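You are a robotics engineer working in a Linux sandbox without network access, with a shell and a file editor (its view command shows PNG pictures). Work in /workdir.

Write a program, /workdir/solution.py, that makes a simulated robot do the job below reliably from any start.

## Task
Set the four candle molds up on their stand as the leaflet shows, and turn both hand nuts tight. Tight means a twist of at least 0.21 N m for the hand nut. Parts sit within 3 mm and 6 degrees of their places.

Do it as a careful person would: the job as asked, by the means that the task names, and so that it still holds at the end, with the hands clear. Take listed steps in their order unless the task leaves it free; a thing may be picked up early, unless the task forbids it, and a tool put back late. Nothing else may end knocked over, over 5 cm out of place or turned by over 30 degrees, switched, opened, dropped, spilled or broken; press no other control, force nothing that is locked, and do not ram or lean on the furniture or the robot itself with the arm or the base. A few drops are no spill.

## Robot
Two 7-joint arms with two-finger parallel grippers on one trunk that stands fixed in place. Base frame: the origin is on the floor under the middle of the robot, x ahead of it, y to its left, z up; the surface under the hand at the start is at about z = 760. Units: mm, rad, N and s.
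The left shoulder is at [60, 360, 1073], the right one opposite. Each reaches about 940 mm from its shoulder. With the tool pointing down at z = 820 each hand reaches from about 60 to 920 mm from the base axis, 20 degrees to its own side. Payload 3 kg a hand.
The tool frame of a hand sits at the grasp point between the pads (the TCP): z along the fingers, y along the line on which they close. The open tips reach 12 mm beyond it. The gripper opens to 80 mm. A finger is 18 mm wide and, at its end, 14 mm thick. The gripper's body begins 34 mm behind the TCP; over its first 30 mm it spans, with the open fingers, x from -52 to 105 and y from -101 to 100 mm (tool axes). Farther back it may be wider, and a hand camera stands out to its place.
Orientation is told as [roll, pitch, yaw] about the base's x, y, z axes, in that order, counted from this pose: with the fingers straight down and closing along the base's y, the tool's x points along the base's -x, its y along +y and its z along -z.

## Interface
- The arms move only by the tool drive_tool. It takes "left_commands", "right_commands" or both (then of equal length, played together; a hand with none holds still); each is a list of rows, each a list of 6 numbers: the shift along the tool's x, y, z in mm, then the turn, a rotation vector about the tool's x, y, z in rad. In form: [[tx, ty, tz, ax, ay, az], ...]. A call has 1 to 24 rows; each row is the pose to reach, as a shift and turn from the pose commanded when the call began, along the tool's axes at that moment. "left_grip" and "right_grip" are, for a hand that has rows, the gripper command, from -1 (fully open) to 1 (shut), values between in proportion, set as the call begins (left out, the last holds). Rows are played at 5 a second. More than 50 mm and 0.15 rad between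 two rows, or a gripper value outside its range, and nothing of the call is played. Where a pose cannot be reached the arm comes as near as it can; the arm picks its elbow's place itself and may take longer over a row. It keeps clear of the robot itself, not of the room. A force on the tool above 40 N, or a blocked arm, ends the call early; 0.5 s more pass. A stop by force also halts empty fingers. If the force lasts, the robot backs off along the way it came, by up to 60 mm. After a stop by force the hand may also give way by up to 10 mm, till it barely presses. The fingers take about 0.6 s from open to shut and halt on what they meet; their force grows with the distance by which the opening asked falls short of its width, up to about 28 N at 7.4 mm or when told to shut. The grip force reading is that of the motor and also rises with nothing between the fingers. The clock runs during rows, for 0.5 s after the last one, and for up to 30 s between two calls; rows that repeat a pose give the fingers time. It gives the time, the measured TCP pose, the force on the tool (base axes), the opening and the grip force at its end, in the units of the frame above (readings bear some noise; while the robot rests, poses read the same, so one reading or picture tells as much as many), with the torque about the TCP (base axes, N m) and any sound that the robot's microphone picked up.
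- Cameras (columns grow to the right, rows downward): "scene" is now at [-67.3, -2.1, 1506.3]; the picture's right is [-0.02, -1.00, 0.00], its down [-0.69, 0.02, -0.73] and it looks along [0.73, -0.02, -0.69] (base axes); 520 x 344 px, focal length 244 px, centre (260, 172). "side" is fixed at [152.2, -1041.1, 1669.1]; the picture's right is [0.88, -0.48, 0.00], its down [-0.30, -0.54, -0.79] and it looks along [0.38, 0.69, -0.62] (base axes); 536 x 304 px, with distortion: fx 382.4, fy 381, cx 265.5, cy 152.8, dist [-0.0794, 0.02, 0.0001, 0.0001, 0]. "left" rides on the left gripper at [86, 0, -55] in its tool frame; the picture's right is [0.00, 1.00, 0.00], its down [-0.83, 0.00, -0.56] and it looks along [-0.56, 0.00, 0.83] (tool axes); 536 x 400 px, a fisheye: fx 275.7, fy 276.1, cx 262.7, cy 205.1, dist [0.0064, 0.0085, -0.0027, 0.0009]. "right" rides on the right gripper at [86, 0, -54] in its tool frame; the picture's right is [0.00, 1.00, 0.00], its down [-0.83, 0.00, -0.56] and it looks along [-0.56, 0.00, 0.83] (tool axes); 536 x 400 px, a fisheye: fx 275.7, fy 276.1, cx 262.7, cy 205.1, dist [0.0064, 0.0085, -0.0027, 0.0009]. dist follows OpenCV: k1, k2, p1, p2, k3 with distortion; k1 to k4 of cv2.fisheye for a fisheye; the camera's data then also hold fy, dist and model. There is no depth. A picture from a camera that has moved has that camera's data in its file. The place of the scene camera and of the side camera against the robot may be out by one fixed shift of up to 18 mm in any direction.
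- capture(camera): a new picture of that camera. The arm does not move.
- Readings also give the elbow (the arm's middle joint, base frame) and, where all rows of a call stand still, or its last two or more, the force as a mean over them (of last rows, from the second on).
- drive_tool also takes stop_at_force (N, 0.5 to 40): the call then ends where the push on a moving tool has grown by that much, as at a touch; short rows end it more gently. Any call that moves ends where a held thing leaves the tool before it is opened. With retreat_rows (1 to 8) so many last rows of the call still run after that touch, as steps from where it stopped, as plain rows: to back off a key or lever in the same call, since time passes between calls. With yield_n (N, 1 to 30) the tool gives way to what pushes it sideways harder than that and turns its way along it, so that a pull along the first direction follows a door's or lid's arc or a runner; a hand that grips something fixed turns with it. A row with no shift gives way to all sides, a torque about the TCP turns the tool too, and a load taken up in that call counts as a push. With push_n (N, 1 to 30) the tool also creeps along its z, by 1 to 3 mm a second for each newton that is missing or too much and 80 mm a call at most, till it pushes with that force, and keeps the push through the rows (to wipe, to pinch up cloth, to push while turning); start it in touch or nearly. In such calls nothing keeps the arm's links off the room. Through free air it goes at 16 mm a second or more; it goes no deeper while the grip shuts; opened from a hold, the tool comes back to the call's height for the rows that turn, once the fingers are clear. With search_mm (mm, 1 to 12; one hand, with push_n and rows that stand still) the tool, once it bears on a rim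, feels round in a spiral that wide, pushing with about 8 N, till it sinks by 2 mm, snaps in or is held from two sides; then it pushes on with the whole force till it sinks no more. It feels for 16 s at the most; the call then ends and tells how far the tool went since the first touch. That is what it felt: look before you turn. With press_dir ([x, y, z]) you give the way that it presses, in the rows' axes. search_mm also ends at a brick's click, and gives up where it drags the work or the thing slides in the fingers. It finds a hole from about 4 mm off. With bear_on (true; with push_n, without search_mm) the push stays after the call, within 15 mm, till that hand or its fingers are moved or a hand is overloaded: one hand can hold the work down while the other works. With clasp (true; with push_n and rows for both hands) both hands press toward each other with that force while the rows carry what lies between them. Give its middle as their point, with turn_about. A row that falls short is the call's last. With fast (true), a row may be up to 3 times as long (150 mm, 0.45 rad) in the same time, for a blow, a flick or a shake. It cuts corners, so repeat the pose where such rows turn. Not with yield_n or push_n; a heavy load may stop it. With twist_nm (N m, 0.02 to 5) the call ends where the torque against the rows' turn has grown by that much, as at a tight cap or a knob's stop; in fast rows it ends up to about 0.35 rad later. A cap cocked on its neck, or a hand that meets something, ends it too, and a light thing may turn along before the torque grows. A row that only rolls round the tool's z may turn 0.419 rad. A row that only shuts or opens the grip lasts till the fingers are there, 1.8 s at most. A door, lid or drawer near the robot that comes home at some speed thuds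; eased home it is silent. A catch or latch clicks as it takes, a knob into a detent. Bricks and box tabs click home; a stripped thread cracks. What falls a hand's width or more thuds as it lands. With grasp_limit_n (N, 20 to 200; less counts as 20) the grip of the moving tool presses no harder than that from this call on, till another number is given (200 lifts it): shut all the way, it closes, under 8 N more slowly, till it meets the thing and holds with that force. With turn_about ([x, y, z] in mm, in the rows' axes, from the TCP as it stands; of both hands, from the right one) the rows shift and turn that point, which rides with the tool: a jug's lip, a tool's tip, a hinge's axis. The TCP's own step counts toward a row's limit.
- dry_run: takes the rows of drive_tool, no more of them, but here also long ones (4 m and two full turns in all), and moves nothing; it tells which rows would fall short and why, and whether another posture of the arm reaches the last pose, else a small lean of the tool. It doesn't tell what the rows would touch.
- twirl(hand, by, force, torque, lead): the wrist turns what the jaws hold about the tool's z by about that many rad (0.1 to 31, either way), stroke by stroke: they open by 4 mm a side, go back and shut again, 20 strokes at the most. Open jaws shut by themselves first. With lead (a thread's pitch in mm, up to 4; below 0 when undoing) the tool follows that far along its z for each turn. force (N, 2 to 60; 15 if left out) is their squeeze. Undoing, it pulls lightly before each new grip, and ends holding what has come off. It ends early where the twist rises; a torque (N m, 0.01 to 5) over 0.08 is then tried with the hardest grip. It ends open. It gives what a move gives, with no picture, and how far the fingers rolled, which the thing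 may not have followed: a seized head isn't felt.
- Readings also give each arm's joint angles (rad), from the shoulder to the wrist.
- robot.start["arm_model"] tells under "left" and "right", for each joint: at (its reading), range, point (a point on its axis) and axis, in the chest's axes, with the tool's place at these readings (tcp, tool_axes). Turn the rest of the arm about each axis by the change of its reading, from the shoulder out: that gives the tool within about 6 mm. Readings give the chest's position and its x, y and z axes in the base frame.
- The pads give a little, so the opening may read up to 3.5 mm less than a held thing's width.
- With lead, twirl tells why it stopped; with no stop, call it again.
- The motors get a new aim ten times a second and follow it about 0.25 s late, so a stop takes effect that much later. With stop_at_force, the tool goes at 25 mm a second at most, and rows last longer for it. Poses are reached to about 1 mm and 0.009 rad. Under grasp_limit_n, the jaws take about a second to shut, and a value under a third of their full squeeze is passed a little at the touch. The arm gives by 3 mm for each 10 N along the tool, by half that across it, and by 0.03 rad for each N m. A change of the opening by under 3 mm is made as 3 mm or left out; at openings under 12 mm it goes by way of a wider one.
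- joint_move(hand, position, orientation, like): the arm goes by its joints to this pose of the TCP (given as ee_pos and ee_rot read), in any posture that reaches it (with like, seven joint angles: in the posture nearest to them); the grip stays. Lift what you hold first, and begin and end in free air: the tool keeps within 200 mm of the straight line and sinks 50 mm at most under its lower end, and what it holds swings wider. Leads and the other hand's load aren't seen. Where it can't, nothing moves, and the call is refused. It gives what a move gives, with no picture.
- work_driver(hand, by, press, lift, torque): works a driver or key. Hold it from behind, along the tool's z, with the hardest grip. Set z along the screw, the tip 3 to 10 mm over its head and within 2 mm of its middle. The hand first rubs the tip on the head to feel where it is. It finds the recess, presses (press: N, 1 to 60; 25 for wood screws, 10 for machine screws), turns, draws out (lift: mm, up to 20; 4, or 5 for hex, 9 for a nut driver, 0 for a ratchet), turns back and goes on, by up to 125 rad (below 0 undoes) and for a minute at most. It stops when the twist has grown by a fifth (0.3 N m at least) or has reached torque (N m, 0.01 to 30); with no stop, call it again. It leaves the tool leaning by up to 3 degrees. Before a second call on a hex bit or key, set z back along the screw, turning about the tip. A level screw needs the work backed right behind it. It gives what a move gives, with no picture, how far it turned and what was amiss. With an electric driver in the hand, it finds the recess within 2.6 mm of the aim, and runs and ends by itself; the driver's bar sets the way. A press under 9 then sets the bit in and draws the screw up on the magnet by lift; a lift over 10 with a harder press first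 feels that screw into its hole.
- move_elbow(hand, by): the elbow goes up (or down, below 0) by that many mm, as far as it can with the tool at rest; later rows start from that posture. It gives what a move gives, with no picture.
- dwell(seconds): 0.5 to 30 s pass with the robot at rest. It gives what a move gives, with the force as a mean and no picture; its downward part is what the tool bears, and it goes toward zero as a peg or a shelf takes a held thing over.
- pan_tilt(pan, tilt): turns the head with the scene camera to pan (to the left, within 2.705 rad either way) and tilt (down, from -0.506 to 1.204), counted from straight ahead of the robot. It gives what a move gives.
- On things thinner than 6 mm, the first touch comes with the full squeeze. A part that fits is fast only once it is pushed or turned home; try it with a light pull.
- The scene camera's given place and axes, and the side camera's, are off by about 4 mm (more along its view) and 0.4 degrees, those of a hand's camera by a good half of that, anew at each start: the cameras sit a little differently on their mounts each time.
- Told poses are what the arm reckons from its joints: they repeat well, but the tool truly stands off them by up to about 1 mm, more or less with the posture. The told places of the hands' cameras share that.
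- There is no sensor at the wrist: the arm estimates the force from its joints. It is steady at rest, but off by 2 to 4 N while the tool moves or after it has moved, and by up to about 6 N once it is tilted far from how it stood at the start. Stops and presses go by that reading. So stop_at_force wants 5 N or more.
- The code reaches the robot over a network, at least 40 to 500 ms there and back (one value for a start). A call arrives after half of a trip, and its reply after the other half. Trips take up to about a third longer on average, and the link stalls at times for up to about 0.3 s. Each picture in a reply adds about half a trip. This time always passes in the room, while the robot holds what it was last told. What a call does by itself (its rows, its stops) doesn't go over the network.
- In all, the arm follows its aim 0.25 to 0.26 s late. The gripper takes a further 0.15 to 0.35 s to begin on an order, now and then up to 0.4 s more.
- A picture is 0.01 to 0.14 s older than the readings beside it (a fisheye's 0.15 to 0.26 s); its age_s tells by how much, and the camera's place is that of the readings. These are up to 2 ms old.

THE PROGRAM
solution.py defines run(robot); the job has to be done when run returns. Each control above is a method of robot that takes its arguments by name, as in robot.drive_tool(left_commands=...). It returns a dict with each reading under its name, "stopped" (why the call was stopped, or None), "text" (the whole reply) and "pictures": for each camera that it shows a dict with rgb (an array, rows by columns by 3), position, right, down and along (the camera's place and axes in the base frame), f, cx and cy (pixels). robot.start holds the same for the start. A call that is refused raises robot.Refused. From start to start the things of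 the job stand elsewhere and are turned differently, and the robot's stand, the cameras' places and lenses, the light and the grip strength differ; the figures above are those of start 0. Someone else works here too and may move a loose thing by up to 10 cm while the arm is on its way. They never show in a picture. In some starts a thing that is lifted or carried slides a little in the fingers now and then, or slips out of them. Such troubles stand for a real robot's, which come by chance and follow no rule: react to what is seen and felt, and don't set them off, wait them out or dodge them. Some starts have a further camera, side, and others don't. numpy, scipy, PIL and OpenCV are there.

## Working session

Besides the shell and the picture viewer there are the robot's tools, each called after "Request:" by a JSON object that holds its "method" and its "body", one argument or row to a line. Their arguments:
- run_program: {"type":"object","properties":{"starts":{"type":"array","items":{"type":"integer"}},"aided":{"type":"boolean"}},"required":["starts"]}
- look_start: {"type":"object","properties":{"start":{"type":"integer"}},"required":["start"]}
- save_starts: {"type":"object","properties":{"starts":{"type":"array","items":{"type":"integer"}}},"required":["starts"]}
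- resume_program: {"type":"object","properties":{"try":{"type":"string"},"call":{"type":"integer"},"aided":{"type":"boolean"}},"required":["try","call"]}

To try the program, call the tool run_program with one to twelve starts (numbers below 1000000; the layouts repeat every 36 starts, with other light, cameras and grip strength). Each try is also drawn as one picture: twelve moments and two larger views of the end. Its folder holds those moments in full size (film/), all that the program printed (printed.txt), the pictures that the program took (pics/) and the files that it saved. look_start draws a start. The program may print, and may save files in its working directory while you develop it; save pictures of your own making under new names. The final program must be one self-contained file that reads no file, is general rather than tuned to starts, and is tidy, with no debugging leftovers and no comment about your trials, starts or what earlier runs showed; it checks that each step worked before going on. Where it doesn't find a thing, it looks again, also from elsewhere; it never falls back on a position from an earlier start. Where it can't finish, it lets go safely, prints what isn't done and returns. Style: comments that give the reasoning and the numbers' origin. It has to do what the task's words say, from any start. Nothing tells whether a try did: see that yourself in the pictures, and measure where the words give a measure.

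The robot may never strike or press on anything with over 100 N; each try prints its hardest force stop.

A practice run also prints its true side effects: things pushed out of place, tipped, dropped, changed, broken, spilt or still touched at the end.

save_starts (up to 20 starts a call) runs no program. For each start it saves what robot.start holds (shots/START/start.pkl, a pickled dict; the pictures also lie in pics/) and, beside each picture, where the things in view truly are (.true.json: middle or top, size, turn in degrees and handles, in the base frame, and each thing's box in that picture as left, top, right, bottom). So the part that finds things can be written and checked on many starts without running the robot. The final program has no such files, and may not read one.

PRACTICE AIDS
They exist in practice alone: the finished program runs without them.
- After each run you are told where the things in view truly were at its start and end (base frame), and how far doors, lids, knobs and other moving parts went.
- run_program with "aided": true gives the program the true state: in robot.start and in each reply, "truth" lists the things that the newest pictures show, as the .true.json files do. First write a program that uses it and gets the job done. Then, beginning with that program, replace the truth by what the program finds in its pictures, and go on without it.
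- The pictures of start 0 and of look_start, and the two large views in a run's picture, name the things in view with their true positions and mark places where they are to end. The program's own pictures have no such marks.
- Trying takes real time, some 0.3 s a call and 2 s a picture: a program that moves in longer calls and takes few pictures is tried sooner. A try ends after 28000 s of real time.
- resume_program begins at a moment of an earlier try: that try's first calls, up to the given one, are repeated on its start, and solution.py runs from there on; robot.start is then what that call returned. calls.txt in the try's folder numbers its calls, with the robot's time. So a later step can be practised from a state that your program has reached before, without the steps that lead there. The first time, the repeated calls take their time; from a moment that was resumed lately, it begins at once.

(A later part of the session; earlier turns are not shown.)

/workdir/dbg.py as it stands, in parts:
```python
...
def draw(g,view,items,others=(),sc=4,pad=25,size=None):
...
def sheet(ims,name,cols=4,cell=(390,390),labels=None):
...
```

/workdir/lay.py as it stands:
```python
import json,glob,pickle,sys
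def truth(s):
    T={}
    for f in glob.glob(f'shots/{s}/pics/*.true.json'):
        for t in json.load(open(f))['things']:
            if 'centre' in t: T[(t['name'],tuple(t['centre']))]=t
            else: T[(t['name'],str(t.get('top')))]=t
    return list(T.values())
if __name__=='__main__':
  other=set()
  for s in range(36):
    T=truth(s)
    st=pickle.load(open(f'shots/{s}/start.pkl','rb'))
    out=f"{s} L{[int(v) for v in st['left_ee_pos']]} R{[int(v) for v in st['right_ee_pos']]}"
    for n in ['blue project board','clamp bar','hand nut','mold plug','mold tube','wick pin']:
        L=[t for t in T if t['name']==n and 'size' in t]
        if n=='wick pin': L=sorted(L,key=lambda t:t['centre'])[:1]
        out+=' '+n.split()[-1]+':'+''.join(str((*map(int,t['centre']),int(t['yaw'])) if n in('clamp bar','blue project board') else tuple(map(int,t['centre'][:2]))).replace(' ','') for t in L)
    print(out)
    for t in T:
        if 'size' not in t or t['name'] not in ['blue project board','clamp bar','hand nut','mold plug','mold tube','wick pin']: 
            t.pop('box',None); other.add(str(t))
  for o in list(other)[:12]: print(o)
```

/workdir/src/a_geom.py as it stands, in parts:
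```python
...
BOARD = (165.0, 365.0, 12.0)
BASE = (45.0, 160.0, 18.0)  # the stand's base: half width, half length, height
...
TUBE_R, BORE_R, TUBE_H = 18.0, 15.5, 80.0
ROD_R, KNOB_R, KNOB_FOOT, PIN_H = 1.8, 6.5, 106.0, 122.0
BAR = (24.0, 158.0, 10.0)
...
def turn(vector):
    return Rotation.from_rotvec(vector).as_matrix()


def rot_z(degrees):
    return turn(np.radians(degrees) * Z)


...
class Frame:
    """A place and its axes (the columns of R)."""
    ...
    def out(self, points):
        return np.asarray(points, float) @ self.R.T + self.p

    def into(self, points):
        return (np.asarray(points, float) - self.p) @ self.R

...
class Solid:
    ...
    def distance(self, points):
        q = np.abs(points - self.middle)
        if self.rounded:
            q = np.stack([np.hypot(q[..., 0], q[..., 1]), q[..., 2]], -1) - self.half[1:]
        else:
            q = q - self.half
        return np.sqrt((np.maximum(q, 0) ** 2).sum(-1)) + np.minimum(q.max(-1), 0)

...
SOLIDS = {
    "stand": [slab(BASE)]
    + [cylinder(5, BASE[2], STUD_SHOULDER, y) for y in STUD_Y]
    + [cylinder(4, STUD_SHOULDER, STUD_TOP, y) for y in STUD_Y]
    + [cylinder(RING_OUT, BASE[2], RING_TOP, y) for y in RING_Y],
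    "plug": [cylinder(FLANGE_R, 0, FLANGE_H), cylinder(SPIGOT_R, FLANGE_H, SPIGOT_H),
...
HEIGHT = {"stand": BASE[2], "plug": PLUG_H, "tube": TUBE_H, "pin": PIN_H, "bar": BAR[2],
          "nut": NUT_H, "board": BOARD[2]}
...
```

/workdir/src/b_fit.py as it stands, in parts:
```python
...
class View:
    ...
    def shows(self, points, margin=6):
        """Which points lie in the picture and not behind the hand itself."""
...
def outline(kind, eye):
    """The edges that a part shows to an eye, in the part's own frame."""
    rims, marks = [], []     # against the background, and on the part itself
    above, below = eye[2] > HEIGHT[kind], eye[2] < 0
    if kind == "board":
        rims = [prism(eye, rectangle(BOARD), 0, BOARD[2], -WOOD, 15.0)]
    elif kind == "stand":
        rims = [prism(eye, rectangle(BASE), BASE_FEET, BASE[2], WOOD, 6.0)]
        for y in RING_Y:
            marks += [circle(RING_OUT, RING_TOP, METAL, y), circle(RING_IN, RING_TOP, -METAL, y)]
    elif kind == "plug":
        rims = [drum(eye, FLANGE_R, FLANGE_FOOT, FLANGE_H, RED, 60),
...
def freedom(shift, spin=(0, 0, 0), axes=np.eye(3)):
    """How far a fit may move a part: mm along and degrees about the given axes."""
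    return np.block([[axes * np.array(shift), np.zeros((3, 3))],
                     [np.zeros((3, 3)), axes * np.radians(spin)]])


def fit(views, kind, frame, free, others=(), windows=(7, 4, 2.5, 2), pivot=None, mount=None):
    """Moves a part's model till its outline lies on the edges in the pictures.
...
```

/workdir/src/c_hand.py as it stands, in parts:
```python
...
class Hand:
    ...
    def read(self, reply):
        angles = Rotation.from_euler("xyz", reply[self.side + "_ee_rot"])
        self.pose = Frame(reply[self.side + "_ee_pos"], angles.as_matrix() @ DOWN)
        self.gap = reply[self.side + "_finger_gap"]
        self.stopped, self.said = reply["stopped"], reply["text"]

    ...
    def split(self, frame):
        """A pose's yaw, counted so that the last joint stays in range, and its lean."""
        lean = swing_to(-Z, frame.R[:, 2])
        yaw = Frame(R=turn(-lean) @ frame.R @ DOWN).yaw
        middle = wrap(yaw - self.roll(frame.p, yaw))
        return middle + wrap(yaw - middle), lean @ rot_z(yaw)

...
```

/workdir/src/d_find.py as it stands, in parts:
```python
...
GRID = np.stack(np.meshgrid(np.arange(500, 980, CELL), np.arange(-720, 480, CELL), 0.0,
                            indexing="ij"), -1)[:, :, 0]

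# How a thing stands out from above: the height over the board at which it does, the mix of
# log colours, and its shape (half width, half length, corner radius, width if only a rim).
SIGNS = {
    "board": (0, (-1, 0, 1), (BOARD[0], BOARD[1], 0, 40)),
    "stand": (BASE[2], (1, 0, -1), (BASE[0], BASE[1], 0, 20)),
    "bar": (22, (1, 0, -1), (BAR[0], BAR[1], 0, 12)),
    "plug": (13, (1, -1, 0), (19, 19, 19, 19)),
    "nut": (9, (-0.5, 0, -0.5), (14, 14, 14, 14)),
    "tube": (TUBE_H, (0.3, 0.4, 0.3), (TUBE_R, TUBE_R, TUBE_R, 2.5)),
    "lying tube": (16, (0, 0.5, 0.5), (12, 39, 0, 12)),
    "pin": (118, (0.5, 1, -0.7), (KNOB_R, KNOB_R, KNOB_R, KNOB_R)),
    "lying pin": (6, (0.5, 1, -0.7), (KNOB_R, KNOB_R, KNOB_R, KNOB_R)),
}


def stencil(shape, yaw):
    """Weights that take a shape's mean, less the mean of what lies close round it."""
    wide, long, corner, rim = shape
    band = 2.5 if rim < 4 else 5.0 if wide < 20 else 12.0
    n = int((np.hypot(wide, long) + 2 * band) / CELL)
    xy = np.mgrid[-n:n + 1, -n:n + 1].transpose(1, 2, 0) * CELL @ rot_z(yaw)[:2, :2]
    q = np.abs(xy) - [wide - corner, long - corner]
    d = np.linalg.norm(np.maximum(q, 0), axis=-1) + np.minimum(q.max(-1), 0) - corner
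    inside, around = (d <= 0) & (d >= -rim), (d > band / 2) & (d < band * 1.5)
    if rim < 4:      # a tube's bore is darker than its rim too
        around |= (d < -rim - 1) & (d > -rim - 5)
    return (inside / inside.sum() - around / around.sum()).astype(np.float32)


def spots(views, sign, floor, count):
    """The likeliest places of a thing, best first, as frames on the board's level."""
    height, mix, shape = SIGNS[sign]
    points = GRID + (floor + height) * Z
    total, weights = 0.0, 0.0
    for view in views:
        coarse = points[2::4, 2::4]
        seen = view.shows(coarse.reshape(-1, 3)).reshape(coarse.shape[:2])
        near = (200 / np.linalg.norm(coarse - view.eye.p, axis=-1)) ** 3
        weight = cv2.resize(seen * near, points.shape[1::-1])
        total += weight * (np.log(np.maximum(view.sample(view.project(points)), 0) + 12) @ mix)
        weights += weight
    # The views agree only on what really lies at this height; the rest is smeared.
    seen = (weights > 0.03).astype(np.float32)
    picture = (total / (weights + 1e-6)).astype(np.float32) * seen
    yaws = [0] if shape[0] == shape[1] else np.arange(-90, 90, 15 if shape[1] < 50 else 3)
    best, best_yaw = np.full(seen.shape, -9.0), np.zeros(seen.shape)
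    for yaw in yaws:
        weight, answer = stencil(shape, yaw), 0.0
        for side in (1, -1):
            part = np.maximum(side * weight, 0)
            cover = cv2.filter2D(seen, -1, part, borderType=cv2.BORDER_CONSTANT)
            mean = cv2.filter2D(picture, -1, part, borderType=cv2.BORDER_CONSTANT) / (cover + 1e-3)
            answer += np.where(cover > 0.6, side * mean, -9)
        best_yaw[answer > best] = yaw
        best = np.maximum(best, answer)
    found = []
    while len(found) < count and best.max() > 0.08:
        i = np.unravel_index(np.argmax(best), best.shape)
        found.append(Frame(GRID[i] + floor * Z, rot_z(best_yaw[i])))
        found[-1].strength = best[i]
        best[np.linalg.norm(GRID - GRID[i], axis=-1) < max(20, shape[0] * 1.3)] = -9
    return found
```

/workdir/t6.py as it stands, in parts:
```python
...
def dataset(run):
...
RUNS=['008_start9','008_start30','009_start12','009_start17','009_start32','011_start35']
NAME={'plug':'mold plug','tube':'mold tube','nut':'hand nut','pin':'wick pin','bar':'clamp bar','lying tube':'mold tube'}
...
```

```bash
cd /workdir && python3 - <<'E'
d=open('src/d_find.py').read()
i=d.index('# How a thing stands out'); j=d.index('def stencil')
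d=d[:i]+'''# How a thing stands out from above: the height over the board at which it does, the mix of
# log colours, its shape (half width, half length, corner radius, and the width of the rim that
# counts) and the turns worth trying.
SIGNS = {
    "board": (0, (-1, 0, 1), (BOARD[0], BOARD[1], 0, 40), range(-12, 13, 3)),
    "stand": (BASE[2], (1, 0, -1), (BASE[0], BASE[1], 0, 20), range(-48, 49, 3)),
    "bar": (18, (1, 0, -1), (BAR[0], BAR[1], 0, 12), range(-90, 90, 3)),
    "plug": (13, (1, -1, 0), (19, 19, 19, 19), [0]),
    "nut": (9, (-0.5, 0, -0.5), (14, 14, 14, 14), [0]),
    "tube": (TUBE_H, (0.3, 0.4, 0.3), (TUBE_R, TUBE_R, TUBE_R, 2.5), [0]),
    "lying tube": (16, (0, 0.5, 0.5), (12, 39, 0, 12), range(-90, 90, 15)),
    "pin": (6, (0.5, 1, -0.7), (KNOB_R, KNOB_R, KNOB_R, KNOB_R), [0]),    # a fallen one's knob
}


'''+d[j:]
d=d.replace("def spots(views, sign, floor, count):","def spots(views, sign, floor, count, allowed=True):").replace("height, mix, shape = SIGNS","height, mix, shape, yaws = SIGNS").replace("    yaws = [0] if shape[0] == shape[1] else np.arange(-90, 90, 15 if shape[1] < 50 else 3)\n","")
d=d.replace("    found = []\n","    found, best = [], np.where(allowed, best, -9)\n").replace("        found[-1].strength = best[i]\n","")
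d+='''

def nearest_views(views, point, count=3):
    views = [v for v in views if v.shows(point, 15)[0]]
    return sorted(views, key=lambda v: np.linalg.norm(v.eye.p - point))[:count]


def resting_poses(sign, spot, tipped):
    """The poses in which a thing seen at this spot may lie: upright, or any other."""
    if sign == "lying tube":
        R = spot.R @ turn(np.pi / 2 * X)
        return [Frame(spot.p + 12 * Z - R[:, 2] * TUBE_H / 2, R)] * tipped
    if sign == "pin":
        axes = [rot_z(h) @ turn(np.radians(88) * Y) for h in range(0, 360, 10)]
        return [Frame(spot.p + 3 * Z - R[:, 2] * (PIN_H - 8), R) for R in axes] * tipped
    spins = [rot_z(a) for a in ((0, 22.5) if sign == "nut" else (0,))]
    if not tipped:
        lift = {"board": -BOARD[2], "bar": 12}.get(sign, 0)
        return [Frame(spot.p + lift * Z, spot.R @ R) for R in spins]
    if sign not in ("plug", "nut"):
        return []
    # Leaning on the board's edge, on the side, on two rims, or upside down.
    axes = [rot_z(h) @ turn(np.radians(t) * Y) for t in (42, 90, 125) for h in range(0, 360, 45)]
    axes = [R @ spin for R in axes + [turn(np.pi * Y)] for spin in spins]
    return [Frame(spot.p + 9 * Z - R[:, 2] * HEIGHT[sign] / 2, R) for R in axes]


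def best_pose(views, kind, starts, others):
    """Fits from every start, and once more from the best few."""
    def refit(frame, windows):
        spin = {"nut": 15, "stand": 3, "bar": 3, "board": 3}.get(kind, 0)
        if frame.tilt > 1:
            free = freedom((5, 5, 5), (15, 15, spin), frame.R)
        else:
            free = freedom((6, 6, 4), (0, 0, spin))
        return fit(views, kind, frame, free, others, windows, PIN_H - 8 if kind == "pin" else None)
    fits = sorted((refit(s, (9, 5, 2.5)) for s in starts), key=lambda f: -f.score)[:4]
    return max((refit(f.frame, (5, 3, 2, 2)) for f in fits), key=lambda f: f.merit, default=None)
'''
open('src/d_find.py','w').write(d)
E
cat > t7.py <<'E'
from t6 import *
ims=[];lab=[]
for run in RUNS:
    V=dataset(run); T=truth(int(run.split('start')[1])%36); vs=[v for v in V if v.tag in('first','r','l')]
    t0=time.time(); known=[]
    st=best_pose(vs[:1],'stand',resting_poses('stand',spots(vs[:1],'stand',772,1)[0],False),[])
    for side in('right','left'):
        w=[v for v in vs if v.side==side]
        f=fit(w,'stand',st.frame,freedom((6,6,4),(0,0,2)) if side=='right' else freedom((.7,.7,.7),(0,0,.1)),mount=Frame(),windows=(8,6,4,2.5,2,2))
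        if side=='right': st=f
        for v in V:
            if v.side==side: v.eye=v.told@f.mount
        print(run,side,f.frame.p,round(f.frame.yaw,2),round(f.score,2),f.count,f.mount.p)
    known.append(('stand',st.frame)); floor=st.frame.p[2]
    for sign,n in(('board',1),('bar',1),('tube',5),('lying tube',2),('plug',5),('nut',3)):
        kind=sign.split()[-1]; allowed=np.ones(GRID.shape[:2],bool)
        for k,fr in known:
            if sign=='board': break
            q=fr.into(GRID+fr.out(Z*HEIGHT[k]/2)[2]*Z); d=np.min([s.distance(q) for s in SOLIDS[k][:1]],0)
            allowed&=d<110 if k=='board' else d>6
        for sp in spots(vs,sign,floor,n,allowed):
            w=nearest_views(vs,sp.p+Z*SIGNS[sign][0],3 if kind not in('board','bar') else 6); o=[]
            for tipped in(False,True):
                f=best_pose(w,kind,resting_poses(sign,sp,tipped),known)
                if f is None: continue
                o.append(f)
                if f.score>.9: break
            f=max(o,key=lambda f:f.merit); c=f.frame.out(Z*HEIGHT[kind]/2)
            tt=min([t for t in T if t['name']==NAME.get(sign)] or [{'centre':[0,0,0],'tilt':0}],key=lambda t:np.linalg.norm(t['centre']-c))
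            print('   ',sign,c,'tilt %.0f'%f.frame.tilt,['%.2f/%d'%(q.score,q.count) for q in o],'err',c-tt['centre'] if np.linalg.norm(c-tt['centre'])<15 else 'FALSE',tt['tilt'])
            if np.linalg.norm(c-tt['centre'])<15 or kind=='board': known.append((kind,f.frame))
            if tt['tilt']>5 and np.linalg.norm(c-tt['centre'])<15:
                cv=nearest_views([v for v in V if len(v.tag)>5],c); q=best_pose(cv,kind,[f.frame],known[:-1]); print('        close',q.frame.out(Z*HEIGHT[kind]/2)-tt['centre'],round(q.frame.tilt),round(q.score,2))
                ims+=[draw(g,v,[(kind,q.frame)],pad=8) for v in cv]
    print('time',time.time()-t0)
sheet(ims,'v/a.png',6,(260,260))
E
python3 t7.py
```

```text
008_start9 right [ 799.58 -109.06  772.36] -0.05 0.99 2494 [ 0.11  0.72 -0.2 ]
008_start9 left [ 799.85 -109.95  772.35] -0.06 0.98 1740 [0.36 1.63 0.1 ]
    board [ 739.9  -109.66  765.29] tilt 0 ['0.92/459'] err FALSE 0
    bar [ 670.14 -109.08  789.99] tilt 0 ['0.96/1527'] err [0.14 0.92 0.99] 0
    tube [864.5  104.51 813.21] tilt 0 ['0.87/365'] err [-0.5  -0.49  1.21] 0
    tube [794.79 104.6  812.95] tilt 0 ['0.89/384'] err [-0.21 -0.4   0.95] 0
    tube [862.51 221.75 813.04] tilt 0 ['0.81/381'] err [-0.49 -1.25  1.04] 0
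    tube [779.94 167.24 813.06] tilt 0 ['0.84/389'] err [-0.06 -0.76  1.06] 0
    tube [782.92 135.45 810.97] tilt 0 ['0.20/290'] err FALSE 0
    lying tube [928.13 -41.27 777.82] tilt 98 ['0.47/332'] err FALSE 0
    lying tube [922.59  57.04 781.61] tilt 79 ['0.43/237'] err FALSE 0Traceback (most recent call last):
  File "/workdir/t7.py", line 24, in <module>
    f=best_pose(w,kind,resting_poses(sign,sp,tipped),known)
  File "<string>", line 662, in best_pose
  File "<string>", line 662, in <genexpr>
  File "<string>", line 661, in refit
  File "<string>", line 398, in fit
  File "<string>", line 325, in visible_edges
  File "<string>", line 291, in outline
TypeError: can't multiply sequence by non-int of type 'numpy.bool'
```

View /workdir/v/a.png

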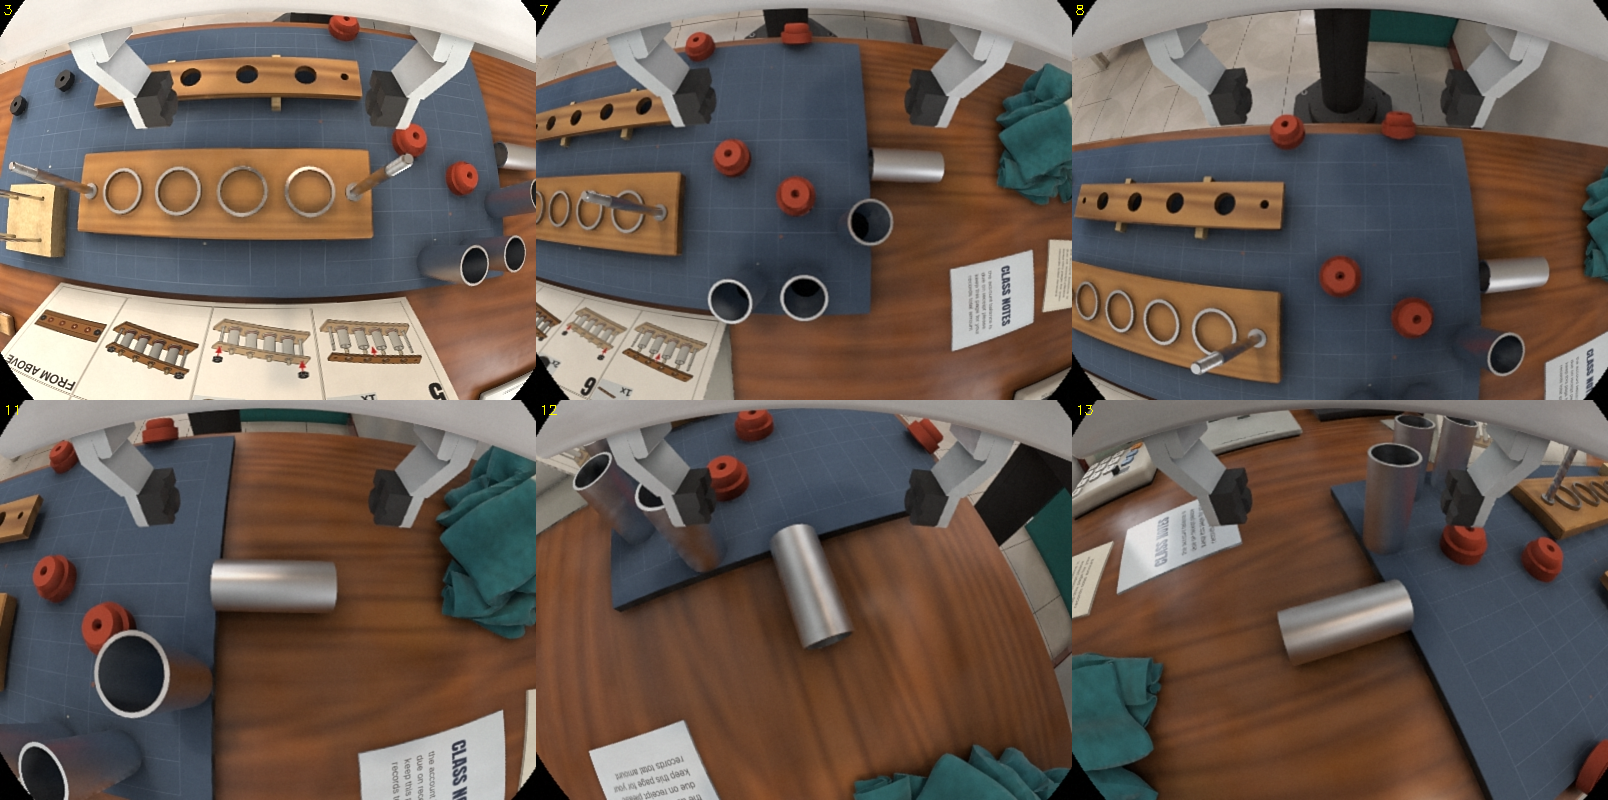

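```bash
cd /workdir && sed -i 's/above, below = eye\[2\] > HEIGHT\[kind\], eye\[2\] < 0/above, below = bool(eye[2] > HEIGHT[kind]), bool(eye[2] < 0)/' src/b_fit.py && python3 t7.py | grep -v "^    tube.*'0.[789].*0$" | cut -c1-130
```

```text
008_start9 right [ 799.58 -109.06  772.36] -0.05 0.99 2494 [ 0.11  0.72 -0.2 ]
008_start9 left [ 799.85 -109.95  772.35] -0.06 0.98 1740 [0.36 1.63 0.1 ]
    board [ 739.9  -109.66  765.29] tilt 0 ['0.92/459'] err FALSE 0
    bar [ 670.14 -109.08  789.99] tilt 0 ['0.96/1527'] err [0.14 0.92 0.99] 0
    tube [782.92 135.45 810.97] tilt 0 ['0.20/290'] err FALSE 0
    lying tube [928.13 -41.27 777.82] tilt 98 ['0.47/332'] err FALSE 0
    lying tube [922.59  57.04 781.61] tilt 79 ['0.43/237'] err FALSE 0
    plug [720.33 104.64 785.27] tilt 0 ['1.00/288'] err [ 0.33 -0.36  1.27] 0
    plug [665.65 150.51 785.66] tilt 0 ['0.99/259'] err [ 0.65 -0.49  1.66] 0
    plug [720.42 179.37 785.44] tilt 0 ['0.96/266'] err [ 0.42 -0.63  1.44] 0
    plug [597.18 200.82 784.48] tilt 0 ['0.99/195'] err [ 0.18 -0.18  0.48] 0
    plug [594.37 202.68 781.22] tilt 103 ['0.23/56', '0.96/80'] err [-2.63  1.68 -2.78] 0
    nut [ 581.32 -148.87  781.34] tilt 0 ['0.92/240'] err [0.32 1.13 1.34] 0
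    nut [ 699.46 -393.54  780.52] tilt 0 ['1.00/240'] err [-0.54  1.46  0.52] 0
    nut [698.08 -28.19 776.19] tilt 50 ['0.46/92', '0.54/138'] err FALSE 0
time 16.331287622451782
008_start30 right [ 799.42 -159.33  771.68] -0.01 0.99 2655 [0.98 2.26 0.47]
008_start30 left [ 799.79 -159.85  772.21] -0.05 0.95 1519 [1.45 0.83 1.81]
    board [ 739.99 -160.14  764.38] tilt 0 ['0.90/438'] err FALSE 0
    bar [ 669.82 -159.23  789.28] tilt 0 ['0.96/1512'] err [-0.18  0.77  0.28] 0
    tube [838.81 149.16 811.52] tilt 0 ['0.30/247'] err FALSE 0
    lying tube [929.54   7.08 772.49] tilt 89 ['0.48/334'] err FALSE 0
    lying tube [920.93 -90.74 787.18] tilt 84 ['0.38/306'] err FALSE 0
    plug [740.29  90.35 784.67] tilt 0 ['0.99/288'] err [ 0.29 -0.65  0.67] 0
    plug [734.46 155.47 784.25] tilt 0 ['1.00/282'] err [ 0.46 -0.53  0.25] 0
    plug [663.82 164.05 785.06] tilt 0 ['0.94/228'] err [ 0.82 -0.95  1.06] 0
    plug [597.86 203.4  781.26] tilt 0 ['0.94/199'] err [-1.14  0.4  -2.74] 0
    plug [598.88 203.   782.88] tilt 3 ['0.84/196', '0.87/201'] err [-0.12  0.   -1.12] 0
    nut [ 705.44 -510.89  779.76] tilt 0 ['1.00/198'] err [-0.56  0.11 -0.24] 0
    nut [ 501.66 -184.47  777.36] tilt 131 ['0.24/254', '0.29/287'] err FALSE 0
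    nut [ 665.99 -385.06  779.01] tilt 0 ['1.00/240'] err [-1.01  0.94 -0.99] 0
time 16.51015877723694
009_start12 right [ 798.9  -159.39  771.68] -0.0 0.99 2674 [-0.95  0.97  1.04]
009_start12 left [ 800.34 -159.56  772.12] -0.05 0.97 1509 [0.72 0.61 3.36]
    board [ 739.46 -159.53  764.58] tilt 0 ['0.77/411'] err FALSE 0
    bar [ 669.18 -159.14  789.02] tilt 0 ['0.85/1515'] err [-0.82  0.86  0.02] 0
    tube [859.68 103.83 811.59] tilt 0 ['0.35/296'] err FALSE 0
    lying tube [931.35   7.38 770.15] tilt 96 ['0.57/275'] err FALSE 0
    lying tube [926.05 -88.91 782.58] tilt 93 ['0.45/305'] err FALSE 0
    plug [720.78  55.09 785.18] tilt 0 ['0.96/288'] err [0.78 0.09 1.18] 0
    plug [795.72 117.3  783.17] tilt 0 ['0.97/288'] err [ 0.72  0.3  -0.83] 0
    plug [598.28 -35.38 785.09] tilt 0 ['0.99/250'] err [1.28 0.62 1.09] 0
    plug [627.76 186.78 782.58] tilt 0 ['0.99/251'] err [-0.24  0.78 -1.42] 0
    plug [ 563.22 -140.83  780.46] tilt 88 ['0.37/254', '0.48/176'] err FALSE 0
    nut [ 557.27 -145.24  775.05] tilt 98 ['0.42/240', '0.64/309'] err [1.27 0.76 0.05] 90
        close [-0.66  0.57 -0.07] 91 0.84
    nut [ 602.87 -244.98  779.92] tilt 0 ['0.99/240'] err [-1.13  1.02 -0.08] 0
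    nut [697.7  -70.16 787.08] tilt 99 ['0.45/136', '0.57/185'] err FALSE 90
time 18.274694442749023
009_start17 right [799.58 -60.73 771.59] -0.05 0.99 2640 [1.69 1.89 1.77]
009_start17 left [800.53 -60.13 771.95] -0.06 0.98 1517 [ 1.36 -2.03  4.32]
    board [740.44 -60.26 764.48] tilt 0 ['0.87/418'] err FALSE 0
    bar [670.04 -60.43 788.65] tilt 0 ['0.96/1510'] err [ 0.04 -0.43 -0.35] 0
    tube [857.82 186.1  811.24] tilt 0 ['0.27/332'] err FALSE 0
    lying tube [923.09 107.13 780.74] tilt 87 ['0.41/311'] err FALSE 0
    lying tube [919.75  11.24 788.88] tilt 90 ['0.45/302'] err FALSE 0
    plug [705.28 222.43 785.  ] tilt 0 ['1.00/288'] err [ 1.28 -0.57  1.  ] 0
    plug [774.95 163.52 784.71] tilt 0 ['0.98/275'] err [ 0.95 -0.48  0.71] 0
    plug [662.39 159.78 784.45] tilt 0 ['0.96/274'] err [ 1.39 -0.22  0.45] 0
    plug [847.09 314.61 781.24] tilt 32 ['0.57/222', '0.97/241'] err [ 0.09 -1.39  1.24] 31
        close [ 0.75 -0.42  0.76] 30 0.89
    plug [ 714.1  -441.38  769.6 ] tilt 112 ['0.18/238', '0.51/149'] err FALSE 0
    nut [ 685.56 -435.35  773.14] tilt 51 ['0.49/158', '0.84/228'] err [ 0.56 -0.35 -0.86] 51
        close [ 0.11 -0.38 -0.32] 51 0.86
    nut [500.76 126.36 770.67] tilt 31 ['0.22/240', '0.26/252'] err FALSE 0
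    nut [512.29 -88.35 781.51] tilt 90 ['0.29/219', '0.38/261'] err FALSE 0
time 22.46332836151123
009_start32 right [ 798.65 -110.73  773.48] 0.04 0.99 2655 [1.54 0.13 4.5 ]
009_start32 left [ 799.33 -110.13  773.59] 0.02 0.97 1508 [ 1.76 -0.22  1.03]
    board [ 738.63 -111.    766.84] tilt 0 ['0.90/441'] err FALSE 0
    bar [ 668.97 -110.62  790.69] tilt 0 ['0.94/1513'] err [-1.03 -0.62  1.69] 0
    tube [ 512.   -310.5   813.48] tilt 0 ['0.00/0'] err FALSE 0
    lying tube [927.85  56.48 777.32] tilt 78 ['0.55/273'] err FALSE 0
    lying tube [925.11 -41.79 781.44] tilt 78 ['0.55/252'] err FALSE 0
    plug [702.68 167.1  785.89] tilt 0 ['0.99/288'] err [-0.32 -0.9   1.89] 0
    plug [719.59 104.33 786.08] tilt 0 ['0.94/288'] err [-0.41 -0.67  2.08] 0
    plug [600.85 -39.9  785.78] tilt 0 ['0.96/253'] err [-0.15 -0.9   1.78] 0
    plug [578.62 149.38 782.44] tilt 0 ['0.91/234'] err [-2.38 -0.62 -1.56] 0
    plug [ 735.63 -486.87  775.01] tilt 72 ['0.30/263', '0.41/185'] err FALSE 0
    nut [ 704.04 -486.37  775.4 ] tilt 43 ['0.50/175', '0.84/263'] err [-0.96 -0.37  2.4 ] 42
        close [-1.13 -0.44  1.43] 43 0.9
    nut [ 598.53 -325.41  781.56] tilt 0 ['0.98/240'] err [-1.47 -0.41  1.56] 0
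    nut [532.76 267.19 758.55] tilt 28 ['0.26/92', '0.44/64'] err FALSE 0
time 14.752144813537598
011_start35 right [ 800.17 -210.12  771.26] -0.1 0.99 2674 [-0.25  2.14 -2.52]
011_start35 left [ 800.03 -210.    771.4 ] -0.09 0.97 1383 [ 1.03  0.55 -0.28]
    board [ 740.45 -210.45  764.47] tilt 0 ['0.91/394'] err FALSE 0
    bar [ 670.32 -209.72  788.63] tilt 0 ['0.97/1529'] err [ 0.32  0.28 -0.37] 0
    tube [859.31  56.12 809.57] tilt 0 ['0.16/342'] err FALSE 0
    tube [885.87  58.61 810.49] tilt 0 ['0.21/257'] err FALSE 0
    lying tube [745.94 194.56 777.54] tilt 88 ['0.81/273'] err [ 0.94 -0.44 -0.46] 90
        close [ 0.66  0.19 -0.86] 90 0.92
    lying tube [746.56 231.99 779.57] tilt 93 ['0.34/170'] err FALSE 90
    plug [738.61   5.63 784.3 ] tilt 0 ['0.95/276'] err [ 0.61 -0.37  0.3 ] 0
    plug [780.63  75.56 782.25] tilt 0 ['1.00/288'] err [ 0.63 -0.44 -1.75] 0
    plug [567.14  73.24 778.16] tilt 68 ['0.63/229', '0.93/181'] err [ 0.14  0.24 -2.84] 41
        close [ 0.13 -0.06 -0.32] 42 0.91
    plug [578.64 -56.85 783.37] tilt 0 ['0.98/265'] err [ 0.64  0.15 -0.63] 0
    plug [778.54 170.65 775.47] tilt 139 ['0.19/216', '0.46/105'] err FALSE 0
    nut [ 637.06 -448.82  779.94] tilt 0 ['1.00/240'] err [ 0.06  0.18 -0.06] 0
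    nut [ 660.58 -551.98  779.87] tilt 0 ['0.95/247'] err [-0.42  0.02 -0.13] 0
    nut [770.08 172.15 772.42] tilt 49 ['0.20/176', '0.30/153'] err FALSE 0
time 14.557327270507812
```

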